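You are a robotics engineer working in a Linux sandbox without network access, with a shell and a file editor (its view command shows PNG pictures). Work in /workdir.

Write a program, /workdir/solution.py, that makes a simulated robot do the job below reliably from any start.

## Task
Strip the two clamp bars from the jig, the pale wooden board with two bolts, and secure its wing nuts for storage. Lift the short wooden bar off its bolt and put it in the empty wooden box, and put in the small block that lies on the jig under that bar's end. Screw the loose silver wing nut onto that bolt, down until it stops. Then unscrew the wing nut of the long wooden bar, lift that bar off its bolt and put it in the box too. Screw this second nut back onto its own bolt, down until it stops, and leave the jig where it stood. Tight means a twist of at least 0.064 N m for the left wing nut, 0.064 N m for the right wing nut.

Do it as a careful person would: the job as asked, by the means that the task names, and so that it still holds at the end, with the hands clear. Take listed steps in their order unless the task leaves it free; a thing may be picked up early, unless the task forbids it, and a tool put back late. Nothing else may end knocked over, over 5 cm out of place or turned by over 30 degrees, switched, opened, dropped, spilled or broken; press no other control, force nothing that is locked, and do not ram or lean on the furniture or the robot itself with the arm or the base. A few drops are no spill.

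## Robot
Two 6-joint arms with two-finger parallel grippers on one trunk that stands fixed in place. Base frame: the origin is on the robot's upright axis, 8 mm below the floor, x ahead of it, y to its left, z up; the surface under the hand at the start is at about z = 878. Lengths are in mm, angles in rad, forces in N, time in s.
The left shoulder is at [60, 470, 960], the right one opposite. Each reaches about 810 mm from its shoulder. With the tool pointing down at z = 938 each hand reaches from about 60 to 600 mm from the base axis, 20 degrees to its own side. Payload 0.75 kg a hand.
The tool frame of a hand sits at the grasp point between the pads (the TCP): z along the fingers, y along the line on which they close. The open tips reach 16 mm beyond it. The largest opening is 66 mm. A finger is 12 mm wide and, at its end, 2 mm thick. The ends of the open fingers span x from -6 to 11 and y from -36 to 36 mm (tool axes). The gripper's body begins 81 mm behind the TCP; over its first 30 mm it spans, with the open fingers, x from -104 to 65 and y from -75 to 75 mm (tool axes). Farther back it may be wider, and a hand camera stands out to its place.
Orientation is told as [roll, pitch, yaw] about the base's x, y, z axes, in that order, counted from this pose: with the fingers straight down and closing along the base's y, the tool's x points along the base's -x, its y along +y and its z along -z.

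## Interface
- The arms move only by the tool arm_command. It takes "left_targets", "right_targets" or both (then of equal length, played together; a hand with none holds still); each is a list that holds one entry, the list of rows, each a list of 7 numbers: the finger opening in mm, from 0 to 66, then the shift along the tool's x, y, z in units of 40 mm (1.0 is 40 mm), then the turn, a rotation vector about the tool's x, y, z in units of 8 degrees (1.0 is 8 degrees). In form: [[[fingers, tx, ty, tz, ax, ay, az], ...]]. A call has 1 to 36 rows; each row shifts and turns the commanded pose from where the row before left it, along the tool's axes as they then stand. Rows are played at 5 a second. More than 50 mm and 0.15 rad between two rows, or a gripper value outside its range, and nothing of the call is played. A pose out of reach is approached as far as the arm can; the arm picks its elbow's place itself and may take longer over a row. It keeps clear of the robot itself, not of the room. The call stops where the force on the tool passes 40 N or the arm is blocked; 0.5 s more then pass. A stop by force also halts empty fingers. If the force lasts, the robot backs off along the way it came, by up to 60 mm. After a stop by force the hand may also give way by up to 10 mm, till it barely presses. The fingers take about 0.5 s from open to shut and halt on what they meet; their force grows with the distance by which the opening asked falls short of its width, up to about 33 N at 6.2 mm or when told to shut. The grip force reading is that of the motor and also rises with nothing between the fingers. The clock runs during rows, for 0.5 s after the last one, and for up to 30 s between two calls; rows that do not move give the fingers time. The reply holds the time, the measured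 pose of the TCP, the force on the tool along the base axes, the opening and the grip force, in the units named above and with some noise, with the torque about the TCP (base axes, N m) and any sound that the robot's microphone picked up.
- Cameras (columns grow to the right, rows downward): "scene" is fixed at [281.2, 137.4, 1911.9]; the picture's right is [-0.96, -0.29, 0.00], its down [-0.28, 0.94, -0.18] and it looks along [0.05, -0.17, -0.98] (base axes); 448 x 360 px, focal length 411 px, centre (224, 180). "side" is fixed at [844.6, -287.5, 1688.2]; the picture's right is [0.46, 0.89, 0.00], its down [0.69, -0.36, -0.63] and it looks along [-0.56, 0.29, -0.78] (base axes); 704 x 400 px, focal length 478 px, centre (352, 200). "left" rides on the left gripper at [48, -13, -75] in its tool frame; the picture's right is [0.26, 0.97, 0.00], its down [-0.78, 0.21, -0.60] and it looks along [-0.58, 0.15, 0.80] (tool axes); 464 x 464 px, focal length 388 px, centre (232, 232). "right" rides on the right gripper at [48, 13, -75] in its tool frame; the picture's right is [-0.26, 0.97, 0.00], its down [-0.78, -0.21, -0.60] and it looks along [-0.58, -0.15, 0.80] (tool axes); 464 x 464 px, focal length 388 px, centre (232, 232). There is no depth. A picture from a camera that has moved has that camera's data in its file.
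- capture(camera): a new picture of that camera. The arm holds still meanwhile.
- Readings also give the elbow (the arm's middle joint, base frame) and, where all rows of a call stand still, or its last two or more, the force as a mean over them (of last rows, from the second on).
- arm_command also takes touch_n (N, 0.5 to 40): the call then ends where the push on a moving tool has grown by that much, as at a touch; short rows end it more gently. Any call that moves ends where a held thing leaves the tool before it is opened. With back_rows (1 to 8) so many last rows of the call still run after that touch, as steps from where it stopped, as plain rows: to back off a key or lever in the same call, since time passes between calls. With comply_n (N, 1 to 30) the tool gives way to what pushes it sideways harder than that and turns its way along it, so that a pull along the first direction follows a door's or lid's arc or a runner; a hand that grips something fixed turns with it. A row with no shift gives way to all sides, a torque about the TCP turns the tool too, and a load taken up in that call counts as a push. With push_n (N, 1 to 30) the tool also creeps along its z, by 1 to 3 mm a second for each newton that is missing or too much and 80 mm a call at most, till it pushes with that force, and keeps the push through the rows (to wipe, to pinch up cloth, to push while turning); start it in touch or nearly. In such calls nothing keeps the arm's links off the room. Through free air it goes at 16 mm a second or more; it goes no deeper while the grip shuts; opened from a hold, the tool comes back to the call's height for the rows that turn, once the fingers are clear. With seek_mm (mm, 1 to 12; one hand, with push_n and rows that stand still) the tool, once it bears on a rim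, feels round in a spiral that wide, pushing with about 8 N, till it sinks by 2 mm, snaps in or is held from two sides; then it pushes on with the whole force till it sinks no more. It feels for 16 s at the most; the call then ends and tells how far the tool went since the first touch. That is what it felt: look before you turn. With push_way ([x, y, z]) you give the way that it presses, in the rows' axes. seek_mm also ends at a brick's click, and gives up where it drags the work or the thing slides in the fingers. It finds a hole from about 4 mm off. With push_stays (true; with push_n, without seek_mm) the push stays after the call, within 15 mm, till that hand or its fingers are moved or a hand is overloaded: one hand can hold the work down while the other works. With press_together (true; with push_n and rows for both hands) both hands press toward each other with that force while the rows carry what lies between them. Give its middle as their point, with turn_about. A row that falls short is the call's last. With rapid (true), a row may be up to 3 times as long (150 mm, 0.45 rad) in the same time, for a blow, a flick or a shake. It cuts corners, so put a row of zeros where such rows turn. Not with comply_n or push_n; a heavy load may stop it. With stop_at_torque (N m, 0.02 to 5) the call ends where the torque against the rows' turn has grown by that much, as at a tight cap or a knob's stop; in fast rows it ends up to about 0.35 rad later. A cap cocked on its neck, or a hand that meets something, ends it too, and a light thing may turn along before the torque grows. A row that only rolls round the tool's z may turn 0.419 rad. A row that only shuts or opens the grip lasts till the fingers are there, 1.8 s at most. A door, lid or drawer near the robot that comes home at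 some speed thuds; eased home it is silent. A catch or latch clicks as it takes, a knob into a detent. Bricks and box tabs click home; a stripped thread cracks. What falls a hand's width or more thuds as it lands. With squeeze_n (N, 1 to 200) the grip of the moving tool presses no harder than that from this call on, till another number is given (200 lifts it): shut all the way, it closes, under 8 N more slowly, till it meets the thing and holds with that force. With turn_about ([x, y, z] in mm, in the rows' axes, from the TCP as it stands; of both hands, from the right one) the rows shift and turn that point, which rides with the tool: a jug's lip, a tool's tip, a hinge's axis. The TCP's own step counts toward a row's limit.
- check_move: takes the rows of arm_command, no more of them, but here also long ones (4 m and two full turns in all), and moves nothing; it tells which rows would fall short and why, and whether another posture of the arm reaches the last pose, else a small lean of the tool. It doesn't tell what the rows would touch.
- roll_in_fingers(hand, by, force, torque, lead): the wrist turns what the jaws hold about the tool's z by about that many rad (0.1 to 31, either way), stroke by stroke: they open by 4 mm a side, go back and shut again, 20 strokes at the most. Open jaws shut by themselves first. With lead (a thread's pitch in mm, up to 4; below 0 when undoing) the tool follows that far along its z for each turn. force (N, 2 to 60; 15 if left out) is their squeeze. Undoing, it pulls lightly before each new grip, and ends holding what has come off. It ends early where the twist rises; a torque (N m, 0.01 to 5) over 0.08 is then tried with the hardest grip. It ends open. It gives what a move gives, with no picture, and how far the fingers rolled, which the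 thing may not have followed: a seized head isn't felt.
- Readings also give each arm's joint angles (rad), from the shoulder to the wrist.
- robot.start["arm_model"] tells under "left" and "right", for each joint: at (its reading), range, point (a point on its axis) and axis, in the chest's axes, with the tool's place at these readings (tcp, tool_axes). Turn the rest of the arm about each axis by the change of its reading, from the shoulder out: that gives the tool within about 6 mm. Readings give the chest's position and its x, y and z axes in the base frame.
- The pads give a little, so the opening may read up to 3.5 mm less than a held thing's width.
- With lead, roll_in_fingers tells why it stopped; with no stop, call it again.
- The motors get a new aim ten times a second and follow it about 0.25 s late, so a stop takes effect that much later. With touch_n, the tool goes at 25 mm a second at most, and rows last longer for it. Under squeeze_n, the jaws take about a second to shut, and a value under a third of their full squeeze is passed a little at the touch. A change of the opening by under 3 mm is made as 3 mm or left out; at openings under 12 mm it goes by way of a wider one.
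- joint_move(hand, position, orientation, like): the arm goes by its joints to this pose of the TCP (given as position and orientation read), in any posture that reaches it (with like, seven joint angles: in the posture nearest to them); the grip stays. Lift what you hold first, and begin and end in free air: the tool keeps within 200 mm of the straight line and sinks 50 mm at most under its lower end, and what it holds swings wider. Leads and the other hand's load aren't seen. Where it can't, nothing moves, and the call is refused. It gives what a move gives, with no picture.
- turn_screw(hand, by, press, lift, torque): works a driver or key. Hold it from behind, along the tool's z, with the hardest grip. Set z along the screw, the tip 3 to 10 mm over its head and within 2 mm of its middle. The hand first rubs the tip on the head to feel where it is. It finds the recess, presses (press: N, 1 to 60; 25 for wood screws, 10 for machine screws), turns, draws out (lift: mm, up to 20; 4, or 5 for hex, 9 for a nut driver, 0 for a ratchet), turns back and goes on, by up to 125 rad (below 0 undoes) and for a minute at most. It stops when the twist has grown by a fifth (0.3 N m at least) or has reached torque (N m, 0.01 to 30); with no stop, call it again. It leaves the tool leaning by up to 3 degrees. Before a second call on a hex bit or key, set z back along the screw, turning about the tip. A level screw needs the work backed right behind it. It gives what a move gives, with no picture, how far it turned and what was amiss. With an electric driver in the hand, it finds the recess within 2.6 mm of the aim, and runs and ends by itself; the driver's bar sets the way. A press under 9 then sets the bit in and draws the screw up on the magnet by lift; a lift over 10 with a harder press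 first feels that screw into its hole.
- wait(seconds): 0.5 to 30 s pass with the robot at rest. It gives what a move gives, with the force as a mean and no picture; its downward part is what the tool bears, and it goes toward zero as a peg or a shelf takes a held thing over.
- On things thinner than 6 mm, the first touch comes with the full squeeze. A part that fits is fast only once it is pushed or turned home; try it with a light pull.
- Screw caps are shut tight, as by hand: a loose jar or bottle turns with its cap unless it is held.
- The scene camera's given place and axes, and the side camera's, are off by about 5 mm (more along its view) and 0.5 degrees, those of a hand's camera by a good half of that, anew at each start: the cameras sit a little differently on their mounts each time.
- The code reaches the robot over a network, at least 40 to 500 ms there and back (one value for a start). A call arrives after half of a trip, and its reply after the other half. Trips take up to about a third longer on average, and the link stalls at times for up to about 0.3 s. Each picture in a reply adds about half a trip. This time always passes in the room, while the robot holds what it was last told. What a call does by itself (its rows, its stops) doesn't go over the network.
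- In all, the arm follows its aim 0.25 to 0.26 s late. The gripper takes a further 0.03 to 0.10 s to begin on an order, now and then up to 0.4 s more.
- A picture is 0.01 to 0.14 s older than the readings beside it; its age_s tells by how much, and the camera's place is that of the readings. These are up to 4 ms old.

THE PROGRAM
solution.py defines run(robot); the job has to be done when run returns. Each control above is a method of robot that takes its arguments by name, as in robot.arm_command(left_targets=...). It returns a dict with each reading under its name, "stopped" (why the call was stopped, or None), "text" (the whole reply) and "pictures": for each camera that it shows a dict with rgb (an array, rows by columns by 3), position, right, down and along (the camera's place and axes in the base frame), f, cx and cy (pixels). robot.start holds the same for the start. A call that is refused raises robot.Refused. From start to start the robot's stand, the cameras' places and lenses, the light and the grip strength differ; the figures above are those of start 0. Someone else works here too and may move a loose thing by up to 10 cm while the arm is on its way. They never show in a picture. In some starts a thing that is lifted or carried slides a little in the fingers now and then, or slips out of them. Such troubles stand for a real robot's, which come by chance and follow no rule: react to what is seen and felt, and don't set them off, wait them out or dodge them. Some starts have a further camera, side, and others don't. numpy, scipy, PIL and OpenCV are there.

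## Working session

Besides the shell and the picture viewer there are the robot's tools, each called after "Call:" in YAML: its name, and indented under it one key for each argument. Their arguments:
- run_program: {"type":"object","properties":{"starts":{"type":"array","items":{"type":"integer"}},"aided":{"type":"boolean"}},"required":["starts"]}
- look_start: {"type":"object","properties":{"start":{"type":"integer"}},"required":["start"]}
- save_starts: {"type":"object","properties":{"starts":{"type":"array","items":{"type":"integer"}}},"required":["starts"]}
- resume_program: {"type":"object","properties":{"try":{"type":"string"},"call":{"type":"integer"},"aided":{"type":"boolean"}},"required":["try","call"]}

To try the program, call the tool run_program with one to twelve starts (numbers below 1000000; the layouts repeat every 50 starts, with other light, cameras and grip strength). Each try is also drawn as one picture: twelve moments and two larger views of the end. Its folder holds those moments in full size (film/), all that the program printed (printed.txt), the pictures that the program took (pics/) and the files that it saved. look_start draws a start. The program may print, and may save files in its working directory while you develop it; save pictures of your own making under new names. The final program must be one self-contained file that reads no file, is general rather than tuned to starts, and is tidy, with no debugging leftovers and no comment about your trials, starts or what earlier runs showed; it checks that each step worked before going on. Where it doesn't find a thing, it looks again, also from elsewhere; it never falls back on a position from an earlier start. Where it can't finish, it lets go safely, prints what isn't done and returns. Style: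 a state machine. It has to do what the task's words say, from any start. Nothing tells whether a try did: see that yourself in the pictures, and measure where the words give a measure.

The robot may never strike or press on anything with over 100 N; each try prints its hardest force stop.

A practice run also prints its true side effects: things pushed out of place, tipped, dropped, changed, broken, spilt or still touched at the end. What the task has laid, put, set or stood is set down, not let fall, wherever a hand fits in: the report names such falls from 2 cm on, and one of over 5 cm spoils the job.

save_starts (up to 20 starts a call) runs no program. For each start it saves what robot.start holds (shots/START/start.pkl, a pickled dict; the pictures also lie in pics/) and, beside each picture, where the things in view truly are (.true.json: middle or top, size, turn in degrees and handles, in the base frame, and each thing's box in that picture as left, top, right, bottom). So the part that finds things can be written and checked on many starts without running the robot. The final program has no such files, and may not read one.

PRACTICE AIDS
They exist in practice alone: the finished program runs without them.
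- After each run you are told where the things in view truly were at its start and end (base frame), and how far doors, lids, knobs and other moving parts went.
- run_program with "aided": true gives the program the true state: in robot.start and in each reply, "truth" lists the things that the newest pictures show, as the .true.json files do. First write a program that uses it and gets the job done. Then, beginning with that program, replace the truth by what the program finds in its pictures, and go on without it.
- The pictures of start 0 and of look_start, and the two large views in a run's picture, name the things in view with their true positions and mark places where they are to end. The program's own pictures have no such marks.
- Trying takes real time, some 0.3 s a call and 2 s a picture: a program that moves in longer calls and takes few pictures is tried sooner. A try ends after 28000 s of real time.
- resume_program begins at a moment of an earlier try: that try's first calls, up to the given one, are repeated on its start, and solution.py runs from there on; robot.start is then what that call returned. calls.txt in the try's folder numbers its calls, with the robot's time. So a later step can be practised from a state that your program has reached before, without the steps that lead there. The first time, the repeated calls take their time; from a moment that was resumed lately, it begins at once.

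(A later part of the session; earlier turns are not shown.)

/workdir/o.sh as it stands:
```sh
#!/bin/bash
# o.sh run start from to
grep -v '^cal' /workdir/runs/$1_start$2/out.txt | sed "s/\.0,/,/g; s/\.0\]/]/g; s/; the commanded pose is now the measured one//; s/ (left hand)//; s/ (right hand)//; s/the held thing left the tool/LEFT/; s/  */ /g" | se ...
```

```bash
cd /workdir; cat src/d_arm.py
```

```text
# ---------------------------------------------------------------- arms

JOINTS = [0, 1, 3, 4, 5, 6]
TOOL_DOWN = np.diag([-1.0, 1.0, -1.0])
WRIST = np.array([0.0, 0.0, -200.0])        # the wrist's centre in the tool's frame
EASY_REACH, FULL_REACH = 580.0, 597.0       # from the shoulder to the wrist's centre
ROLL_LIMIT = 2.9
OPEN = 66.0
ROW_SHIFT, ROW_TURN, ROWS_PER_CALL = 40.0, np.radians(8), 36
FRICTION = np.array([0.002, 0.019, 0.005, 0, 0, 0])     # how far a joint's aim must lead it before it moves


class Setback(Exception):
    """A step did not work out; the state machine decides how to go on."""


class Chain:
    """The kinematics of one arm."""

    def __init__(self, model, chest):
        self.rest = np.array(model["at"])[JOINTS]
        self.points = np.array(model["point"])[JOINTS] + chest
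        self.axes = unit(np.array(model["axis"])[JOINTS])
        self.tool = pose(np.array(model["tcp"]) + chest,
                         Rotation.from_matrix(np.array(model["tool_axes"]).T).as_matrix())

    def forward(self, joints):
        """The tool's pose, and how it moves with each joint."""
        link, points, axes = np.eye(4), [], []
        for point, axis, rotation in zip(self.points, self.axes, turn(self.axes * (joints - self.rest)[:, None])):
            points.append(apply(link, point))
            axes.append(link[:3, :3] @ axis)
            link = link @ pose(point - rotation @ point, rotation)
        tool = link @ self.tool
        return tool, np.vstack([np.cross(axes, tool[:3, 3] - points).T, np.transpose(axes)])

    def solve(self, target, joints):
        """The joint angles near the given ones that bring the tool closest to the target."""
        joints = np.array(joints, float)
        for _ in range(40):
            tool, slopes = self.forward(joints)
            change = np.linalg.solve(slopes, step_between(tool, target))
            joints += change * min(1.0, 0.3 / max(abs(change).max(), 1e-9))
            joints[2] = max(joints[2], 0.3)
            if abs(change).max() < 1e-5:
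                break
        return joints


class Arm:
    """Moves one hand to true poses, in spite of its readings' errors and its joints' friction."""

    def __init__(self, robot, side):
        start = robot.start
        self.robot, self.side = robot, side
        self.mirror = 1 if side == "left" else -1
        self.chain = Chain(start["arm_model"][side], np.array(start["chest position"]))
        self.errors = np.zeros(9)           # of the six joint readings, and of the arm's place
        self.read(start)
        self.aim_axes = self.reading[:3, :3]
        self.slack = np.zeros(6)            # where each joint's aim stands within its friction, -1 to 1
        self.asked_opening = OPEN
        self.told_mount = inverse(self.reading) @ Picture(start["pictures"][side]).camera
        self.mount = camera_mount(side)
        self.mount_spread = np.diag([3.0, 3.0, 3.0, 0.004, 0.004, 0.004]) ** 2
        spread = np.diag(np.r_[np.radians([1.5, 1.0, 1.0, 3.5, 3.0, 2.5]), 10, 10, 10]) ** 2
        tip = np.c_[self.chain.forward(self.joints)[1][:3], np.zeros((3, 3))]
        self.error_spread = np.linalg.inv(np.linalg.inv(spread) + tip.T @ tip / 8.0 ** 2)

    def read(self, reply):
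        self.reading = pose(reply[self.side + "_position"],
                            Rotation.from_euler("xyz", reply[self.side + "_orientation"]).as_matrix() @ TOOL_DOWN)
        self.joints = self.chain.solve(self.reading, np.array(reply[self.side + "_joint angles"])[JOINTS])
        self.force = np.array(reply[self.side + "_wrist_force"])
        self.twist = np.array(reply[self.side + "_moment"]) @ self.reading[:3, 2]
        self.opening = reply[self.side + "_opening"]
        self.reply = reply

    @property
    def tool(self):
        return pose(self.errors[6:]) @ self.chain.forward(self.joints + self.errors[:6])[0]

    @property
    def shoulder(self):
        return self.chain.points[1] + self.errors[6:]

    @property
    def spin(self):
        """How far the last joint has turned the tool clockwise."""
        return -self.mirror * self.joints[5]

    def stretch(self, tools):
        return np.linalg.norm(tools[..., :3, 3] + tools[..., :3, :3] @ WRIST - self.shoulder, axis=-1)

    def outward(self, point):
        return unit((point - self.shoulder) * (1, 1, 0))

    def roll_for(self, tools):
        """About where the last joint stands for these poses of the tool."""
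        outward = self.outward(tools[..., :3, 3] + tools[..., :3, :3] @ WRIST)
        across = np.cross(UP, outward)
        angle = np.arctan2(-(tools[..., :3, 0] * across).sum(-1), (tools[..., :3, 1] * across).sum(-1))
        return wrap(self.mirror * angle - self.errors[5])

    def joints_for(self, target):
        outward = self.outward(apply(target, WRIST))
        guess = np.array([-self.mirror * np.arctan2(outward[1], outward[0]), 0.4, 1.1, 0, 1.5, self.roll_for(target)])
        joints = self.chain.solve(pose(-self.errors[6:]) @ target, guess + self.errors[:6]) - self.errors[:6]
        joints[5] = np.clip(wrap(joints[5]), -ROLL_LIMIT, ROLL_LIMIT)
        return joints

    def upright(self, point, spin=0.0, axis=UP):
        """The tool's pose at a point, pointing against an axis, with about this spin."""
        across = unit(np.cross(axis, self.outward(point)))
        level = pose(point, np.column_stack([np.cross(axis, across), across, -axis]))
        return level @ flat_pose(0, 0, 0, spin - self.mirror * self.errors[5])

    def leaned(self, tool, pivot=None, reach=EASY_REACH):
        """The pose, leaned toward the shoulder about a point by as much as the arm's reach asks."""
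        pivot = tool[:3, 3] if pivot is None else pivot
        axis = np.cross(self.outward(pivot), UP)
        for angle in np.radians(np.arange(0, 60, 0.5)):
            result = pose(pivot, turn(axis * angle)) @ pose(-pivot) @ tool
            if self.stretch(result) <= reach:
                break
        return result

    def send(self, rows, **options):
        """Plays rows of (opening, shift, turn), in mm and rad. Tells why they were stopped, if they were."""
        for first in range(0, len(rows), ROWS_PER_CALL):
            part = np.array(rows[first:first + ROWS_PER_CALL], float)
            scaled = part / np.r_[1, [ROW_SHIFT] * 3, [ROW_TURN] * 3]
            self.read(self.robot.arm_command(**{self.side + "_targets": [scaled.tolist()]}, **options))
            self.asked_opening = part[-1, 0]
            for row in part:
                self.aim_axes = self.aim_axes @ turn(row[4:])
            if self.reply["stopped"] or "out of reach" in self.reply["text"]:
                self.aim_axes = self.reading[:3, :3]
                self.slack[:] = 0
                return self.reply["stopped"] or "out of reach"
        return None

    def follow(self, path, opening=None, rest=1, **options):
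        """Leads the joints along a path, each ahead by its friction."""
        opening = self.asked_opening if opening is None else opening
        start, slack, last, aims = self.joints, self.slack.copy(), self.joints, []
        for joints in path:
            wanted = np.where(abs(joints - last) > 1e-4, np.sign(joints - last), slack)
            if abs(wanted - slack)[1] > 0.5:
                aims.append(last + (wanted - self.slack) * FRICTION)
            slack, last = wanted, joints
            aims.append(joints + (slack - self.slack) * FRICTION)
        lag = self.aim_axes @ self.reading[:3, :3].T
        rows, before = [], self.chain.forward(start)[0]
        for aim in aims:
            after = self.chain.forward(aim)[0]
            rows.append([opening, *((lag @ before[:3, :3]).T @ (after - before)[:3, 3]),
                         *turn_vector(before[:3, :3].T @ after[:3, :3])])
            before = after
        stopped = self.send(rows + [[opening] + [0] * 6] * rest, **options)
        if not stopped:
            moved = self.joints - start
            stuck = self.slack + (aims[-1] - self.joints) / np.maximum(FRICTION, 1e-3)
            self.slack = np.where(abs(moved) > 0.02, slack, np.clip(stuck, -1, 1))
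        return stopped

    def move(self, target, opening=None, pace=35.0, **options):
        """Goes straight to a true pose, by at most pace mm a row."""
        start, goal = self.joints, self.joints_for(target)
        first, last = (apply(self.chain.forward(joints)[0], WRIST) for joints in (start, goal))
        swing = abs(goal - start)
        shift = max(np.linalg.norm(last - first), np.linalg.norm((target - self.tool)[:3, 3]))
        angle = np.hypot(swing[5] + swing[0], np.linalg.norm((target - self.tool)[:3, 2]))
        count = int(max(shift / pace, angle / 0.12)) + 1
        path = []
        for share in np.arange(1, count + 1) / count:
            joints = start + share * (goal - start)
            tool = self.chain.forward(joints)[0]
            tool[:3, 3] += first + share * (last - first) - apply(tool, WRIST)
            path.append(self.chain.solve(tool, joints))
        return self.follow(path, opening, **options)

    def settle(self, target, sideways=0.8, lengthways=1.5, tries=6):
        """Corrects the tool's pose until it is within these distances of the target."""
        for attempt in range(tries + 1):
            miss = step_between(self.tool, target)
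            local = miss[:3] @ target[:3, :3]
            if np.hypot(*local[:2]) < sideways and abs(local[2]) < lengthways and np.linalg.norm(miss[3:]) < 0.03:
                return True
            if attempt == tries:
                return False
            slopes = self.chain.forward(self.joints + self.errors[:6])[1]
            change = np.linalg.solve(slopes, miss)
            if np.linalg.norm(miss[:3]) > 8 or np.linalg.norm(miss[3:]) > 0.022:
                self.move(target, pace=15.0)
                continue
            weights = np.array([1, 1, 1, 40, 40, 100.0])
            free = [0, 2, 3, 4, 5]
            change[:] = 0
            change[free] = np.linalg.lstsq(slopes[:, free] * weights[:, None], miss * weights, rcond=None)[0]
            self.follow([self.joints + change])

    def trim(self, point, reach):
        """Brings the tool's axis onto a point that lies this far beyond the TCP, by the joints that do not stick."""
        tool = self.tool
        slopes = self.chain.forward(self.joints + self.errors[:6])[1][:, [0, 3, 4]]
        shifts = tool[:3, :2].T @ (slopes[:3] + np.cross(slopes[3:].T, tool[:3, 2] * reach).T)
        miss = apply(inverse(tool), point)[:2]
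        change = np.zeros(6)
        change[[0, 3, 4]] = np.linalg.lstsq(np.vstack([shifts, 30 * slopes[3:]]), np.r_[miss, 0, 0, 0], rcond=None)[0]
        self.follow([self.joints + change], rest=0)

    def roll_rows(self, angle, opening, advance=0.0, rate=0.41):
        """Rows that turn the tool about its own axis; above 0 is clockwise as seen from behind it."""
        count = int(abs(angle) / rate) + 1
        return [[opening, 0, 0, advance / count, 0, 0, angle / count]] * count

    def grip(self, opening, squeeze=200.0):
        self.send([[opening] + [0] * 6] * 2, squeeze_n=squeeze)

    def look(self):
        """A picture from this hand, with the camera at its true pose and the fingers masked."""
        picture = Picture(self.robot.capture(camera=self.side)["pictures"][self.side])
        self.reading = picture.camera @ inverse(self.told_mount)
        self.joints = self.chain.solve(self.reading, self.joints)
        return self.place_camera(picture)

    def place_camera(self, picture):
        picture.camera = self.tool @ self.mount
        picture.covered[:] = 0
        for body in finger_bodies(self.opening):
            picture.cover(apply(self.tool, body))
        return picture

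    def calibrate_mount(self, picture):
        """Finds how the camera sits on the hand, from the fingers that it shows."""
        picture.covered[:] = 0
        tool = self.tool
        lever = doubt_about(tool, np.ones(3), np.ones(3), pose(picture.camera[:3, 3], tool[:3, :3]))
        fit = Fit(picture, finger_edges(self.opening), tool, lever @ np.linalg.cholesky(self.mount_spread), 0.04)
        fit.search((5, 3, 2, 1), 600).polish()
        if fit.support > 0.5:
            self.mount = inverse(fit.pose) @ picture.camera
            spread = np.linalg.solve(lever, np.linalg.solve(lever, fit.spread).T)
            self.mount_spread = spread + np.diag([0.2, 0.2, 0.2, 5e-4, 5e-4, 5e-4]) ** 2
        self.place_camera(picture)
        return fit.support > 0.5

    def calibrate_joints(self, picture, solids, landmark):
        """Finds the errors of the joint readings, from a thing whose pose is taken as known."""
        def effect():
            lever = doubt_about(landmark, np.ones(3), np.ones(3), pose(self.tool[:3, 3]))
            return -lever @ np.c_[self.chain.forward(self.joints + self.errors[:6])[1], np.eye(6)[:, :3]]

        noise = np.diag([1.0, 1.0, 1.0, 0.003, 0.003, 0.004]) ** 2
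        doubt = np.linalg.cholesky(effect() @ self.error_spread @ effect().T + 4 * noise)
        fit = Fit(picture, solids, landmark, doubt, 0.08).search((12, 8, 5, 3, 2, 1), 2000).polish()
        if fit.support < 0.5 or fit.seen < 0.3:
            return False
        seen, prior = inverse(picture.camera) @ fit.pose, self.errors
        for _ in range(3):
            slopes = effect()
            gain = self.error_spread @ slopes.T @ np.linalg.inv(slopes @ self.error_spread @ slopes.T + noise + fit.spread)
            miss = step_between(landmark, self.tool @ self.mount @ seen)
            self.errors = prior + gain @ (miss + slopes @ (self.errors - prior))
        self.error_spread = self.error_spread - gain @ slopes @ self.error_spread
        self.place_camera(picture)
        return True

    def view_pose(self, point, distance, facing):
        """A pose from which the camera, turned to face this way, has a point in the clear part of its picture."""
        sight = apply(self.mount, distance * unit(np.array([0.0, -0.28, 1.0])))
        ahead = TOOL_DOWN @ self.mount[:3, 2]
        tool = pose(point, turn(UP * (facing - np.arctan2(ahead[1], ahead[0]))) @ TOOL_DOWN)
        return self.leaned(tool @ pose(-sight), point)

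    def view(self, point, distance, facing):
        self.move(self.view_pose(point, distance, facing), OPEN)
        return self.look()

    def park(self):
        place = self.shoulder + (220, -self.mirror * 110, 150)
        if np.linalg.norm(self.tool[:3, 3] - place) > 40:
            self.move(self.upright(place))
```

```bash
cd /workdir; cat src/e_bench.py src/g_nuts.py; cat dev/hx.py dev/x7.py
```

```text
# ---------------------------------------------------------------- what lies where

class Thing:
    """A loose part, and what is known of where it is."""

    def __init__(self, name, size, solids=None, bolt=None):
        self.name, self.size, self.solids = name, size, solids or slab(size)
        self.is_nut = solids is not None
        self.contrast = 0.05 if self.is_nut else 0.02
        self.bolt = bolt            # the bolt that it is on
        self.pose = None
        self.held = None            # its pose in the tool's frame while a hand holds it


class Bench:
    """The table, the jig, the box and the parts, as the pictures have shown them."""

    def __init__(self):
        self.table = self.home = self.jig = self.box = None
        self.short_bar = Thing("short bar", SHORT_BAR_SIZE, bolt="right")
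        self.long_bar = Thing("long bar", LONG_BAR_SIZE, bolt="left")
        self.block = Thing("block", BLOCK_SIZE)
        self.nuts = {"right": Thing("right wing nut", NUT_SIZE, NUT_SHAPE + [NUT_BORE]),
                     "left": Thing("left wing nut", NUT_SIZE, NUT_SHAPE + [NUT_BORE], bolt="left")}
        self.things = [self.short_bar, self.long_bar, self.block, *self.nuts.values()]

    def bolt(self, side, height=0.0):
        return self.jig @ pose(BOLTS[side] + UP * height)

    def height(self, thing):
        return apply(inverse(self.jig), thing.pose[:3, 3])[2]

    def over_board(self, points, margin=0.0):
        return (abs(apply(inverse(self.jig), points))[..., :2] < BOARD_SIZE[:2] / 2 - margin).all(-1)

    def over_box(self, points, margin=0.0):
        return (abs(apply(inverse(self.box), points))[..., :2] < BOX_SIZE[:2] / 2 - margin).all(-1)

    def lying(self, but=None):
        return [thing for thing in self.things if thing is not but and thing.pose is not None and thing.held is None]

    def screens(self, but=None):
        """The parts that may hide something from a camera."""
        return [(thing.pose, thing.solids) for thing in self.things if thing is not but and thing.pose is not None]

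    def on_table(self, jig):
        """The jig's pose with the height and slope at which it rests."""
        return flat_pose(jig[0, 3], jig[1, 3], self.table[2, 3], heading(jig)) @ BOARD_ON_TABLE

    def place_jig(self, jig):
        for thing in self.lying():
            if self.over_board(thing.pose[:3, 3]):
                thing.pose = jig @ inverse(self.jig) @ thing.pose
        self.jig = jig

    def find_board(self, picture, table_height):
        """Looks for the board anywhere before the robot."""
        candidates = grid(pose((0, 0, table_height)), np.arange(220, 720, 12.0), np.arange(-200, 420, 12.0),
                          np.arange(-0.63, 0.64, 0.07), base=BOARD_ON_TABLE)
        fits = sweep(picture, [BOARD], candidates, (8, 8, 8), (0.01, 0.01, 0.04), 0.08, 3, keep=3)
        return fits[0].pose if fits and fits[0].merit > 0.3 else None

    def see_jig(self, picture, side, reach=0.0, through=None):
        """Finds the jig near where it was, or with one bolt through a point."""
        top = self.on_table(self.jig) @ pose(BOLTS[side] + UP * BOLT_HEIGHT)
        if through is not None:
            top = top @ pose(apply(inverse(top), through) * (1, 1, 0))
        steps = np.arange(-reach, reach + 0.1, 3.0)
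        candidates = grid(pose(top[:3, 3]), steps, steps, np.arange(-0.45, 0.46, 0.03), base=pose(rotation=top[:3, :3]))
        fits = sweep(picture, JIG_FROM_BOLT[side], candidates, (1.5, 1.5, 0.7), (0.003, 0.003, 0.02), 0.05, 3,
                     self.screens(), keep=3)
        if not fits or fits[0].support < 0.4:
            return False
        self.place_jig(fits[0].pose @ pose(-BOLTS[side] - UP * BOLT_HEIGHT))
        return True

    def see_nut_on_bolt(self, picture, nut, doubt=1.0):
        """Finds a nut whose height is known within the doubt, and with it the jig."""
        side, steps = nut.bolt, np.arange(-9, 9.1, 1.5)
        candidates = grid(self.bolt(side, self.height(nut)), steps, steps, np.arange(0, np.pi, 0.12))
        fits = sweep(picture, NUT_SHAPE, candidates, (1.2, 1.2, doubt), (0.005, 0.005, 0.07), nut.contrast, 3,
                     keep=3, spacing=3)
        if not fits or fits[0].merit < 0.25:
            return False
        nut.pose = fits[0].pose
        if not self.see_jig(picture, side, through=nut.pose[:3, 3]):
            return False
        local = inverse(self.jig) @ fits[0].pose
        guess = self.bolt(side) @ flat_pose(0, 0, local[2, 3], heading(local))
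        nut.pose = Fit(picture, NUT_SHAPE, guess, doubt_about(guess, (0.3, 0.3, 1.5), (0.004, 0.004, 0.04)),
                       nut.contrast, [(self.jig, [BOLT_SHAPES[side]])], 3).search((3, 2, 1), 400).polish().pose
        return True

# ---------------------------------------------------------------- turning the nuts

SPIN = 2.75                         # how far the tool is turned each way
CLEAR_OF_WINGS = 50.0               # the opening for turning back
DEEP, SHALLOW = 7.0, -3.0           # how far the fingertips reach below a nut: to turn it, and to carry it
THREAD_TOP, THREAD_END = 53.6, 27.0     # the heights between which a nut runs
PRESS = 6.0                         # how far the aim is put below a gripped nut, to keep the jig from turning
TIGHT = 0.12                        # N m


class Turner:
    """Works one nut along its bolt with one hand."""

    def __init__(self, bench, arm, nut):
        self.bench, self.arm, self.nut = bench, arm, nut

    @property
    def height(self):
        return self.bench.height(self.nut)

    def station(self, depth, spin):
        """The tool's pose on the bolt's axis, with the fingertips this far below the nut."""
        seat = self.bench.bolt(self.nut.bolt, self.height)
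        tool = self.arm.upright(apply(seat, UP * (FINGERTIP - depth)), spin, seat[:3, 2])
        return self.arm.leaned(tool, apply(seat, UP * 7), FULL_REACH)

    def look(self, doubt=1.0):
        if not self.bench.see_nut_on_bolt(self.arm.look(), self.nut, doubt):
            raise Setback(f"the {self.nut.name} is not where it should be on its bolt")

    def centre(self, depth, leeway):
        """Brings the open fingers round the nut."""
        arm, middle = self.arm, apply(self.nut.pose, UP * 7)
        target = self.station(depth, arm.spin)
        miss = step_between(arm.tool, target)
        if abs(miss[2]) > leeway or np.hypot(*miss[:2]) > 6 or np.hypot(*miss[3:5]) > 0.025:
            arm.move(target, CLEAR_OF_WINGS, pace=15.0)
            arm.settle(target, 2.5, leeway, 3)
        for _ in range(2):
            local = apply(inverse(arm.tool), middle)
            if np.hypot(*local[:2]) > 1.2:
                arm.trim(middle, local[2])

    def line_up(self, spin, period):
        """Turns the open fingers to the wings' tips, or with a quarter turn's period also to their sides."""
        arm = self.arm
        tips = arm.spin + heading(inverse(arm.tool) @ self.nut.pose) + np.pi / 2
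        goal = spin + wrap(tips - spin, period)
        if abs(goal) > ROLL_LIMIT:
            goal -= np.sign(goal) * period
        if abs(goal - arm.spin) > 0.1:
            arm.send(arm.roll_rows(goal - arm.spin, CLEAR_OF_WINGS))

    def shut(self):
        self.arm.grip(0)
        if self.arm.opening < 11:
            self.arm.grip(CLEAR_OF_WINGS)
            raise Setback(f"the fingers missed the {self.nut.name}")

    def turn(self, angle, press, rate=0.41, torque=None):
        """Turns the gripped nut. Tells how far it went, and whether the twist ended that."""
        arm, before = self.arm, self.arm.spin
        lead = PITCH / (2 * np.pi)
        if press:
            arm.move(arm.tool @ pose(UP * press), rest=0)
        stopped = arm.send(arm.roll_rows(angle, 0, angle * lead, rate), **({"stop_at_torque": torque} if torque else {}))
        if press and not stopped:
            arm.send([[0, 0, 0, -press, 0, 0, 0]])
        turned = arm.spin - before
        self.nut.pose = self.nut.pose @ flat_pose(0, 0, -turned * lead, -turned)
        return turned, "torque" in (stopped or "")

    def turn_back(self, angle):
        self.arm.send([[CLEAR_OF_WINGS] + [0] * 6] + self.arm.roll_rows(-angle, CLEAR_OF_WINGS))

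    def screw_down(self):
        """Turns the nut until it stops, and once more to be sure of that."""
        stroke, stops = 1.5 * np.pi, 0
        for _ in range(80):
            self.look()
            self.centre(DEEP, 3.5)
            self.line_up(-stroke / 2, np.pi / 2)
            self.shut()
            rate = 0.41 if self.height > THREAD_END + 2.5 and not stops else 0.07
            turned, seated = self.turn(min(stroke, SPIN - self.arm.spin), PRESS, rate, TIGHT)
            stops = stops * (turned < 0.6) + 1 if seated else 0
            if stops == 2:
                self.arm.grip(CLEAR_OF_WINGS)
                return
            self.turn_back(round(turned / (np.pi / 2) - 0.3) * np.pi / 2)
        raise Setback(f"the {self.nut.name} does not come to a stop")

    def screw_up(self):
        """Turns the nut up to the last turns of its thread."""
        stroke = 1.5 * np.pi
        for _ in range(60):
            self.look()
            if self.height > THREAD_TOP - 3.0:
                return
            self.centre(DEEP, 3.5)
            self.line_up(stroke / 2, np.pi / 2)
            self.shut()
            turned = self.turn(-0.6, PRESS, 0.1)[0] if self.height < THREAD_END + 1.5 else 0.0
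            turned += self.turn(max(-stroke - turned, -SPIN - self.arm.spin), 0)[0]
            self.turn_back(turned)
        raise Setback(f"the {self.nut.name} does not come up")

# ---- dev helpers
import pickle, time, traceback, builtins
np.set_printoptions(suppress=True,linewidth=200,precision=1)
LOG=[]
TRUTH={}
_out=open('out.txt','w')
def print(*a): builtins.print(*a,file=_out,flush=True)
class Spy:
    def __init__(s,r): s.r=r; s.start=r.start; s.Refused=r.Refused; s.n=0; s.t=0; s.note(r.start); s.first=dict(TRUTH); globals()['SPY']=s
    def note(s,rep):
        s.t=rep.get('t',s.t)
        for t in rep.get('truth',[]):
            if 'centre' in t and (t['name']!='heel block' or 'heel block' not in TRUTH and t['size'][0]==36 or 'heel block' in TRUTH and np.linalg.norm(np.subtract(t['centre'],TRUTH['heel block']['centre']))<280): TRUTH[t['name']]=t
    def __getattr__(s,k):
        def f(**kw):
            rep=getattr(s.r,k)(**kw); s.n+=1; s.note(rep)
            ex=[l for l in rep['text'].split('\n') if not l.startswith(('left_','right_','chest','t:','left joints','right joints','stops so far'))] if k!='capture' else []
            if ex: print('  !',s.n,s.t,ex)
            return rep
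        return f
def tr(*names): return ' | '.join(f"{n[:7]} {TRUTH[n]['centre']} y{TRUTH[n]['yaw']:.0f} t{TRUTH[n]['tilt']}" for n in names if n in TRUTH)
def jigd():
    if not TRUTH: return ''
    Q,Q0=TRUTH['small parts jig'],SPY.first['small parts jig']; d=np.subtract(Q['centre'],Q0['centre']); return f"jig {d[0]:.0f},{d[1]:.0f},{d[2]:.0f} y{Q['yaw']-Q0['yaw']:.0f} t{Q['tilt']}"
def keep(P,tag,*items):
    LOG.append(dict(tag=f'{tag} c{SPY.n}',png=cv2.imencode('.jpg',P.rgb.astype(np.uint8),[cv2.IMWRITE_JPEG_QUALITY,95])[1],f=P.focus,camera=P.camera,cov=cv2.imencode('.png',P.covered)[1],items=[i for i in items if i[0] is not None],truth=dict(TRUTH))); return len(LOG)-1
def dump(): pickle.dump(LOG,open('log.pkl','wb'))
def fs(F): return f'm{F.merit:.2f} s{F.support:.2f} v{F.seen:.2f}'
IDS={(427, 135): 0, (412, 243): 1, (431, 151): 2, (339, 175): 3, (402, 142): 4, (404, 145): 5, (402, 138): 6, (462, 198): 7, (423, 152): 8, (423, 157): 9, (445, 187): 10, (378, 121): 11, (390, 153): 12, (388, 162): 13, (458, 142): 14, (549, 72): 15, (408, 75): 16, (388, 231): 17, (383, 88): 18, (391, 120): 19, (511, 206): 20, (380, 175): 21, (394, 172): 22, (508, 95): 23, (426, 149): 24, (376, 122): 25, (413, 98): 26, (363, 135): 27, (428, 218): 28, (389, 149): 29, (388, 236): 30, (382, 197): 31, (393, 133): 32, (397, 159): 33, (384, 176): 34, (491, 80): 35, (441, 151): 36, (382, 126): 37, (399, 91): 38, (369, 126): 39, (416, 184): 40, (387, 146): 41, (393, 211): 42, (385, 185): 43, (414, 138): 44, (395, 138): 45, (388, 232): 46, (379, 180): 47, (392, 112): 48, (407, 120): 49}
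def layout(): 
    c=SPY.first['small parts jig']['centre']; return IDS[min(IDS,key=lambda k:abs(k[0]-c[0])+abs(k[1]-c[1]))]
SW=[]
_sweep=sweep
def sweep(*a,**k):
    r=_sweep(*a,**k); SW.append(fs(r[0]) if r else '-'); return r
def sw():
    r=' ; '.join(SW); SW.clear(); return r
def run(robot):
    try: main(Spy(robot))
    except Exception: print(traceback.format_exc()[-700:])
    dump()
def main(robot):
    A={k:Arm(robot,k) for k in('left','right')}; a=A['left']; A['right'].park(); b=Bench()
    J=b.find_board(Picture(robot.start['pictures']['scene']),870); b.table=flat_pose(J[0,3],J[1,3],J[2,3]-16.8,heading(J)); b.home=b.jig=J=b.on_table(J)
    for pt,d,f in(((0,0,0),420,0),((-10,-80,0),270,-a.mirror*.3)):
        P=a.view(apply(J,pt),d,heading(J)+f); ok=a.calibrate_mount(P); ok2=a.calibrate_joints(P,JIG_SHAPE,J); keep(P,'cal',(J,'jig')); print('cal',ok,ok2,np.degrees(a.errors[:6]),a.errors[6:])
    n=b.nuts['left']; n.pose=b.bolt('left',27); T=Turner(b,a,n)
    see=b.see_nut_on_bolt
    def see2(P,nut,doubt=1.):
        h=b.height(nut); ok=see(P,nut,doubt); i=keep(P,'nut',(b.jig,'jig'),(nut.pose,'nut')); N,Q=TRUTH['left wing nut'],TRUTH['small parts jig']
        print(i,int(robot.t),f"h {h:.1f}>{b.height(nut):.1f} T{N['centre'][2]-Q['centre'][2]+10.6:.0f} r{int(N['yaw']-Q['yaw'])%360} t{N['tilt']}",apply(inverse(a.tool),nut.pose[:3,3]),OP,jigd(),sw() if not ok else ' '.join(x[1:10] for x in SW)); SW.clear(); OP.clear(); return ok
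    b.see_nut_on_bolt=see2; OP=[]; tn=T.turn
    def turn2(*x):
        OP.append(a.opening); r=tn(*x); OP.append(a.opening); return r
    T.turn=turn2
    a.move(T.station(-45,0),50); T.look(2); print('D',a.stretch(T.station(DEEP,0))); T.screw_up()
    for i in range(9):
        T.centre(SHALLOW,1.5); T.line_up(1.6,np.pi); T.shut(); d=T.turn(max(-np.pi,-SPIN-a.spin),0)[0]; T.turn_back(d); T.look()
    T.centre(SHALLOW,1.5); T.line_up(0,np.pi); T.shut(); H=inverse(a.tool)@n.pose
    a.move(a.leaned(a.tool@pose((0,0,-16)),reach=FULL_REACH),pace=8); print('lifted',a.opening,tr('left wing nut'),jigd())
    def over(h):
        G=a.upright(b.bolt('left',BOLT_HEIGHT+h)[:3,3],-SPIN,b.jig[:3,2]); return a.leaned(G@pose(-H[:3,3]),G[:3,3],FULL_REACH)
    def st(tag): print(tag,apply(inverse(b.bolt('left')),apply(a.tool,H[:3,3])),a.opening,tr('left wing nut'),jigd())
    a.move(over(14)); a.settle(over(14),1.5,3); P=a.look(); N=a.tool@H
    F=Fit(P,n.solids,N,doubt_about(N,(.5,2,2),(.1,.04,.05)),.05,spacing=3).search((5,3,2,1),600).polish(); H=inverse(a.tool)@F.pose; n.pose=F.pose; n.held=H; print('held',fs(F),H[:3,3],b.see_jig(P,'left',3),sw()); keep(P,'held',(F.pose,'nut'),(b.jig,'jig'))
    a.move(over(4),pace=8); a.settle(over(4),2,2); st('near')
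    for k in range(3):
        e=apply(inverse(a.tool),b.bolt('left',BOLT_HEIGHT)[:3,3])-H[:3,3]
        if np.hypot(*e[:2])>.5: a.trim(apply(a.tool,e*(1,1,0)),H[2,3])
    st('trim'); a.move(over(-3.5),pace=4); st('down'); a.send(a.roll_rows(SPIN-a.spin,0,1.5,.3)); st('turned'); n.held=None; n.pose=a.tool@H; T.turn_back(np.pi); T.screw_down(); T.look()
    if layout() in(3,30):
        T.line_up(-1,np.pi/2); T.shut(); a.move(a.tool@pose(UP*25))
        for i in range(14):
            a.send(a.roll_rows(.06,0)+[[0]+[0]*6]*3); N,Q=TRUTH['left wing nut'],TRUTH['small parts jig']; print(f"more {a.twist:.2f} r{int(N['yaw']-Q['yaw'])%360}",a.opening,jigd())
        a.send([[0,0,0,-25,0,0,0]]); a.grip(50)
    a.move(a.leaned(a.tool@pose((0,0,-60))))
```

```bash
cd /workdir; wc -l runs/016_start*/out.txt; ./o.sh 016 11 18 120 130
```

```text
   86 runs/016_start11/out.txt
   48 runs/016_start16/out.txt
   49 runs/016_start3/out.txt
   99 runs/016_start30/out.txt
  282 total
18 176 h 41.1>41.0 T41 r64 t5 [-1.3 -0.5 8.1] [15.2, 15.2] jig -5,4,0 y2 t5 0.49 s0.6 0.10 s0.7
19 186 h 41.9>41.9 T42 r319 t5 [ 0.4 -0.4 8. ] [24.6, 24.3] jig -14,5,0 y16 t5 0.53 s0.7 0.07 s0.7
20 196 h 42.9>43.1 T43 r231 t5 [0.3 0.7 7.8] [15.5, 15.2] jig -14,5,0 y16 t5 0.52 s0.6 0.08 s0.6
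21 205 h 44.0>43.8 T44 r139 t5 [-0.1 -0.5 7.8] [24.6, 24.3] jig -14,5,0 y16 t5 0.55 s0.7 0.08 s0.7
22 215 h 44.8>44.7 T44 r50 t5 [-1.1 -0.5 8.8] [15.7, 15.4] jig -15,5,0 y16 t5 0.53 s0.6 0.08 s0.6
23 227 h 45.6>45.9 T45 r319 t5 [ 0. -1.2 7.7] [24.6, 24.5] jig -16,6,0 y16 t5 0.55 s0.7 0.07 s0.7
24 236 h 46.9>46.9 T46 r229 t5 [0.1 0.1 7.5] [15.2, 15.2] jig -15,5,0 y16 t5 0.52 s0.6 0.07 s0.7
25 246 h 47.8>47.7 T47 r126 t5 [-1.1 -0.3 7.6] [24.6, 24.3] jig -24,3,0 y28 t5 0.55 s0.7 0.07 s0.7
26 256 h 48.7>48.7 T48 r37 t5 [-2.3 -0.3 8.6] [15.4, 15.2] jig -25,4,0 y28 t5 0.51 s0.6 0.08 s0.7
27 268 h 49.7>49.6 T49 r306 t5 [ 0.3 -0.3 9.1] [24.8, 24.6] jig -25,2,0 y28 t5 0.56 s0.7 0.08 s0.7
28 277 h 50.6>50.7 T50 r219 t5 [0.2 1. 9. ] [15.7, 15.2] jig -25,2,0 y28 t5 0.53 s0.6 0.08 s0.6
29 287 h 51.3>51.2 T51 r37 t5 [ 1.6 1.7 17. ] [28.2, 28.2] jig -25,1,0 y28 t5 0.56 s0.6 0.07 s0.7
30 299 h 51.9>51.8 T51 r217 t5 [ 1.2 0.8 18.2] [28.2, 28.2] jig -26,2,0 y28 t5 0.54 s0.6 0.08 s0.7
31 308 h 52.4>52.5 T52 r36 t5 [-0.3 0.5 18.3] [28.2, 28.2] jig -25,2,0 y28 t5 0.55 s0.7 0.08 s0.7
32 316 h 53.1>53.1 T53 r215 t5 [-0.3 -0.2 19. ] [28.2, 28.2] jig -25,3,0 y28 t5 0.56 s0.7 0.08 s0.7
33 324 h 53.7>53.8 T53 r34 t5 [-1.3 0.8 19.3] [28, 27.8] jig -25,3,0 y28 t5 0.55 s0.7 0.08 s0.7
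34 333 h 54.4>54.4 T54 r213 t5 [-0.4 -1.1 20.1] [28.2, 28.2] jig -26,2,0 y28 t5 0.53 s0.6 0.08 s0.5
35 341 h 55.1>54.0 T54 r33 t5 [-0.1 0.7 20.9] [28.2, 28.2] jig -26,1,0 y28 t5 0.54 s0.7 0.08 s0.7
36 352 h 54.7>54.2 T54 r212 t5 [ 1.3 0.3 17. ] [28.2, 28.2] jig -26,0,0 y28 t5 0.52 s0.6 0.08 s0.7
37 360 h 54.8>54.4 T54 r33 t5 [-1. 1.3 19.2] [28.2, 28.2] jig -25,0,0 y28 t5 0.53 s0.6 0.08 s0.7
lifted 28.2 left wi [362, 87, 958] y-26 t5 jig -25,0,0 y28 t5
held m0.45 s0.67 v0.87 [-0.5 -0. 19.7] True m0.16 s0.87 v0.22
near [ 1.4 -0.3 59.8] 28.2 left wi [363, 87, 946] y75 t5 jig -25,0,0 y28 t5
trim [-0.6 0.4 57.6] 28.2 left wi [361, 87, 944] y75 t5 jig -25,0,0 y28 t5
down [-0.2 1. 56.3] 27.7 left wi [361, 87, 942] y81 t1 jig -29,-1,0 y28 t1
turned [-0.5 1.9 54.6] 27.7 left wi [361, 88, 941] y126 t5 jig -17,3,0 y12 t5
39 388 h 54.6>53.8 T53 r202 t5 [-0.3 0.2 19.7] [] jig -16,3,0 y12 t5 0.49 s0.6 0.09 s0.7
40 403 h 52.8>52.4 T52 r293 t5 [ 1.1 -0.7 4. ] [15.2, 15.2] jig -17,3,0 y12 t5 0.51 s0.6 0.20 s0.9
41 419 h 51.4>50.9 T51 r23 t5 [ 1.8 -0.2 5.2] [24.6, 24.3] jig -18,4,0 y12 t5 0.56 s0.8 0.20 s0.8
42 434 h 49.9>50.6 T50 r117 t5 [ 2. -0.1 12.9] [15.4, 15.2] jig -19,5,0 y12 t5 0.54 s0.7 0.20 s0.9
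43 447 h 49.7>50.0 T49 r208 t5 [ 1.7 -1.6 4.2] [24.5, 24.3] jig -19,4,0 y12 t5 0.54 s0.7 0.20 s0.9
44 461 h 49.0>49.0 T48 r302 t5 [ 4.1 -1.3 9. ] [15.7, 15.4] jig -18,3,0 y12 t5 0.55 s0.7 0.21 s0.9
45 474 h 48.1>48.1 T47 r32 t5 [1.1 0.4 6.3] [24.6, 24.6] jig -17,0,0 y12 t5 0.55 s0.7 0.22 s0.9
46 486 h 47.1>47.0 T46 r123 t5 [ 1. -1. 5.6] [15.2, 15.2] jig -18,-1,0 y12 t5 0.50 s0.6 0.21 s0.9
47 498 h 46.0>46.2 T45 r213 t5 [1.2 0.1 4.1] [24, 23.8] jig -17,-2,0 y12 t5 0.54 s0.7 0.21 s0.9
48 511 h 45.2>45.1 T44 r305 t5 [ 1. -0.4 5.4] [15.2, 15.2] jig -18,-2,0 y12 t5 0.49 s0.6 0.22 s0.8
49 526 h 44.1>44.5 T43 r35 t5 [ 0.4 -0.1 12. ] [25.8, 25.4] jig -17,-1,0 y12 t5 0.53 s0.7 0.22 s0.8
50 537 h 43.5>42.6 T42 r126 t5 [ 0.4 0.1 12.9] [15.4, 15.2] jig -17,-1,0 y13 t5 0.49 s0.6 0.22 s0.9
51 550 h 41.6>42.5 T41 r216 t5 [ 1.9 -0.1 8.1] [25, 24.8] jig -16,-2,0 y13 t5 0.54 s0.7 0.22 s0.8
52 562 h 41.6>41.4 T40 r309 t5 [ 1.8 -0.7 7.5] [15.4, 15.2] jig -14,-4,0 y13 t5 0.48 s0.6 0.22 s0.8
53 575 h 40.5>40.8 T40 r39 t5 [ 1.6 -0.4 5.9] [24.3, 24.2] jig -14,-5,0 y13 t5 0.49 s0.7 0.22 s0.8
54 587 h 39.9>38.5 T39 r130 t5 [ 2.3 -0.2 5.2] [13.8, 13.4] jig -12,-8,0 y13 t5 0.45 s0.6 0.22 s0.9
55 600 h 37.6>39.2 T38 r220 t5 [ 2.5 -1. 8.2] [25.3, 24.8] jig -11,-9,0 y13 t5 0.51 s0.7 0.22 s0.9
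56 613 h 38.3>38.0 T37 r312 t5 [ 1.7 -0.7 7.2] [15.2, 15.2] jig -9,-12,0 y13 t5 0.47 s0.6 0.22 s0.8
57 626 h 37.0>36.9 T36 r42 t5 [ 0.5 -0.3 5.4] [24.3, 24.2] jig -9,-14,0 y13 t5 0.47 s0.6 0.06 s0.7
58 640 h 35.9>36.1 T35 r134 t5 [2.6 0.4 4.9] [15.2, 15.2] jig -9,-15,0 y13 t5 0.45 s0.6 0.22 s0.8
59 652 h 35.2>35.5 T34 r224 t5 [ 1. 1. 10.3] [25.3, 25] jig -10,-15,0 y13 t5 0.47 s0.6 0.21 s0.8
60 664 h 34.6>34.1 T33 r317 t5 [ 1.9 -0.7 9.5] [15.4, 15.2] jig -9,-16,0 y13 t5 0.47 s0.6 0.20 s0.8
61 677 h 33.1>33.2 T32 r47 t5 [1.8 0.7 7.7] [25, 24.5] jig -8,-19,0 y13 t5 0.42 s0.6 0.11 s0.8
62 689 h 32.3>32.4 T31 r137 t5 [0.6 0.6 7.2] [15.2, 15.2] jig -8,-20,0 y13 t5 0.47 s0.6 0.07 s0.7
63 701 h 31.5>30.3 T30 r228 t5 [ 1.2 -0.3 7.6] [24.3, 24.2] jig -7,-21,0 y13 t5 0.44 s0.6 0.04 s0.7
64 713 h 29.4>29.3 T29 r317 t5 [ 3. -0.9 6.5] [15.2, 15.2] jig -5,-23,0 y13 t5 0.47 s0.6 0.03 s0.6
65 740 h 28.3>29.5 T28 r47 t5 [ 2.5 -1.1 3.9] [24.8, 24.6] jig -5,-24,0 y13 t5 0.37 s0.5 0.09 s0.7
66 753 h 28.6>28.5 T27 r140 t5 [ 0.4 0.4 12.3] [15.4, 15.2] jig -4,-25,0 y13 t5 0.44 s0.6 0.13 s0.8
67 782 h 27.5>26.5 T26 r236 t5 [-0.2 -0.4 10.3] [25.8, 24.8] jig -4,-23,0 y12 t5 0.42 s0.6 0.11 s0.8
68 810 h 25.6>26.4 T25 r326 t5 [ 0.8 0.4 10.5] [15.4, 15.4] jig -3,-24,0 y12 t5 0.43 s0.6 0.12 s0.8
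69 839 h 25.4>25.6 T24 r68 t5 [-1. 0.7 10.8] [25.3, 24.8] jig 1,-22,0 y5 t5 0.42 s0.6 0.12 s0.8
70 869 h 24.6>24.5 T24 r166 t5 [ 1. 0.8 12.1] [15.2, 15.2] jig 4,-22,0 y-1 t5 0.46 s0.6 0.13 s0.8
71 902 h 23.6>24.0 T23 r260 t5 [-1.7 -5.2 4.6] [25.1, 24.2] jig 8,-16,0 y-1 t5 0.39 s0.5 0.06 s0.6
72 932 h 23.2>22.2 T22 r34 t5 [ 1. 0.2 11. ] [25.6, 24.6] jig 7,-15,0 y-2 t5 0.39 s0.5 0.08 s0.6
73 965 h 21.2>21.1 T21 r125 t5 [ 0.3 0.3 11.2] [15.2, 15.2] jig 9,-15,0 y-2 t5 0.39 s0.6 0.08 s0.7
74 993 h 20.2>20.8 T20 r222 t5 [ 1.4 -1. 10.6] [25.3, 24.8] jig 10,-15,0 y-3 t5 0.44 s0.5 0.07 s0.7
75 1024 h 19.8>18.9 T19 r316 t5 [ 0.2 3.2 12.4] [15.2, 15.2] jig 9,-17,0 y-4 t5 0.39 s0.5 0.05 s0.6
 ! 487 1033.6 ['stopped in row 3: the torque grew by the amount asked']
76 1034 h 18.9>19.0 T19 r312 t5 [-1.4 4.5 9.5] [24.8, 24.8] jig 5,-16,0 y-3 t5 0.37 s0.5 0.05 s0.6
 ! 494 1043.7 ['stopped in row 6: the torque grew by the amount asked']
77 1044 h 18.9>19.4 T19 r295 t5 [ 0.4 -1.1 9.7] [24.8, 24.8] jig 5,-17,0 y-4 t5 0.40 s0.5 0.09 s0.8
```

```bash
cd /workdir; ./o.sh 016 30 29 44 120; echo ...; ./o.sh 016 30 74 100 120; echo; ./o.sh 016 16 28 48 120
```

```text
29 292 h 51.4>51.7 T51 r64 t5 [-0. 0.9 19.9] [28.1, 28.1] jig 6,7,0 y4 t5 0.53 s0.7 0.09 s0.8
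30 302 h 52.4>51.9 T52 r244 t5 [-0.7 -0.8 19.9] [28.1, 28.1] jig 5,8,0 y4 t5 0.55 s0.7 0.10 s0.8
31 310 h 52.5>52.6 T52 r63 t5 [-0.5 -0.2 20.5] [28.1, 28.1] jig 5,7,0 y4 t5 0.55 s0.7 0.09 s0.8
32 320 h 53.3>53.0 T53 r242 t5 [-0.2 0.1 19. ] [28.1, 27.8] jig 4,8,0 y4 t5 0.56 s0.7 0.10 s0.8
33 329 h 53.6>54.0 T54 r61 t5 [-0.5 0.3 18.7] [28.1, 28.1] jig 4,9,0 y4 t5 0.56 s0.7 0.09 s0.8
34 337 h 54.6>54.3 T54 r241 t5 [ 0.4 0.6 18.8] [28.1, 28.1] jig 4,9,0 y4 t5 0.55 s0.7 0.09 s0.8
35 345 h 55.0>54.6 T54 r61 t5 [ 0.2 0.2 18.7] [28.1, 28.1] jig 4,9,0 y4 t5 0.55 s0.7 0.09 s0.8
36 352 h 55.2>54.4 T54 r239 t5 [-0.2 -0.2 18.8] [28.1, 28.1] jig 3,10,0 y4 t5 0.53 s0.7 0.09 s0.8
37 361 h 55.1>54.0 T54 r59 t5 [-0.5 -0.5 20.1] [28.1, 28.1] jig 3,10,0 y4 t5 0.54 s0.7 0.09 s0.7
lifted 28.1 left wi [389, 208, 966] y-21 t5 jig 3,9,0 y4 t5
held m0.42 s0.69 v0.87 [-0.1 0.2 20. ] True m0.14 s0.85 v0.20
near [-1.1 0.2 58.4] 28.1 left wi [388, 210, 952] y83 t4 jig 3,9,0 y4 t5
trim [ 0.3 -0.3 57.2] 28.1 left wi [389, 210, 951] y83 t4 jig 3,9,0 y4 t5
down [-0.3 0.5 54.2] 28.1 left wi [388, 210, 948] y84 t4 jig 2,10,0 y4 t4
turned [ 0.2 0.1 52.8] 28.1 left wi [389, 210, 947] y126 t5 jig 3,10,0 y4 t5
39 384 h 52.8>53.2 T53 r206 t5 [-1.5 -1.4 13.9] [] jig 3,10,0 y4 t5 0.50 s0.6 0.07 s0.6
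...
69 861 h 25.4>25.0 T25 r60 t5 [ 2.4 -1. 5.6] [24.5, 24] jig 37,2,0 y2 t5 0.47 s0.6 0.03 s0.6
 ! 430 872.7 ['stopped in row 12: the torque grew by the amount asked']
70 874 h 24.8>24.8 T24 r18 t5 [-2.4 -0.2 7.1] [15.1, 15.1] jig 40,0,0 y2 t5 0.48 s0.6 0.09 s0.8
71 905 h 23.9>23.3 T24 r120 t5 [ 0.8 -3.3 8.9] [15.6, 15.1] jig 43,1,0 y1 t5 0.44 s0.6 0.12 s0.8
72 940 h 22.3>22.9 T23 r214 t5 [ 2. -2.5 5.8] [24.7, 24] jig 42,2,0 y1 t5 0.46 s0.6 0.07 s0.8
 ! 455 955.9 ['stopped in row 26: the torque grew by the amount asked']
73 957 h 22.6>22.0 T22 r120 t5 [10.5 -3.3 6.2] [15.4, 15.1] jig 45,-10,0 y0 t5 0.46 s0.6 0.07 s0.8
 ! 462 965.5 ['stopped in row 3: the torque grew by the amount asked']
74 966 h 22.0>22.3 T22 r117 t5 [5.1 2.1 6.2] [24.2, 24.2] jig 42,-14,0 y0 t5 0.45 s0.6 0.08 s0.8
 ! 467 977.3 ['stopped in row 3: the force on the tool passed its limit at 46 N (the readings are from after the stop)']
more -0.35 r117 14.4 jig 48,-12,0 y-2 t5
more -0.44 r116 14.6 jig 50,-12,0 y-5 t5
more -0.25 r116 14.6 jig 52,-12,0 y-8 t5
more -0.34 r115 14.6 jig 54,-13,0 y-11 t5
more -0.37 r114 14.6 jig 55,-13,0 y-13 t5
more -0.52 r112 14.6 jig 56,-13,0 y-14 t5
more -0.40 r108 14.6 jig 56,-13,0 y-14 t5
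more -0.55 r106 14.6 jig 56,-13,0 y-14 t5
more -0.48 r103 14.6 jig 56,-13,0 y-15 t5
more -0.63 r100 14.6 jig 57,-13,0 y-15 t5
more -0.67 r97 14.6 jig 57,-13,0 y-15 t5
more -0.70 r94 14.6 jig 57,-13,0 y-15 t5
more -0.70 r91 14.6 jig 57,-13,0 y-15 t5
more -0.71 r87 14.6 jig 57,-13,0 y-15 t5

28 309 h 50.8>50.9 T51 r225 t5 [-0.2 -0.4 9.3] [15.4, 15.4] jig -20,5,0 y23 t5 0.54 s0.7 0.07 s0.6
29 322 h 51.5>51.7 T51 r44 t5 [-0.1 0.2 16.7] [27, 26.7] jig -22,6,0 y23 t5 0.54 s0.7 0.08 s0.8
30 333 h 52.3>52.1 T52 r223 t5 [ 0.3 -0.8 20.1] [28.1, 28.1] jig -23,7,0 y23 t5 0.54 s0.7 0.08 s0.7
31 342 h 52.7>52.8 T53 r42 t5 [ 0. -0.6 21.3] [28.1, 28.1] jig -23,7,0 y23 t5 0.56 s0.7 0.08 s0.7
32 360 h 53.5>53.4 T53 r221 t5 [ 1.2 0.8 20.4] [28.1, 28.1] jig -23,8,0 y23 t5 0.53 s0.7 0.08 s0.7
33 370 h 54.1>54.1 T54 r41 t5 [-0.6 0.1 19.7] [28.1, 28.1] jig -23,9,0 y23 t5 0.53 s0.6 0.08 s0.7
34 379 h 54.7>54.6 T54 r220 t5 [ 0.3 -0.1 21.2] [28.1, 28.1] jig -23,9,0 y23 t5 0.54 s0.7 0.08 s0.7
35 391 h 55.2>55.2 T3 r115 t5 [-2.5 -0.3 21.4] [28.1, 28.1] jig -22,7,0 y23 t5 m0.13 s0.22 v1.00
Traceback (most recent call last):
 File "solution.py", line 958, in run
 try: main(Spy(robot))
 ~~~~^^^^^^^^^^^^
 File "solution.py", line 977, in main
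 T.centre(SHALLOW,1.5); T.line_up(1.6,np.pi); T.shut(); d=T.turn(max(-np.pi,-SPIN-a.spin),0)[0]; T.turn_back(d); T.look(
 ~~~~~~^^
 File "solution.py", line 841, in look
 raise Setback(f"the {self.nut.name} is not where it should be on its bolt")
<run_path>.Setback: the left wing nut is not where it should be on its bolt
```

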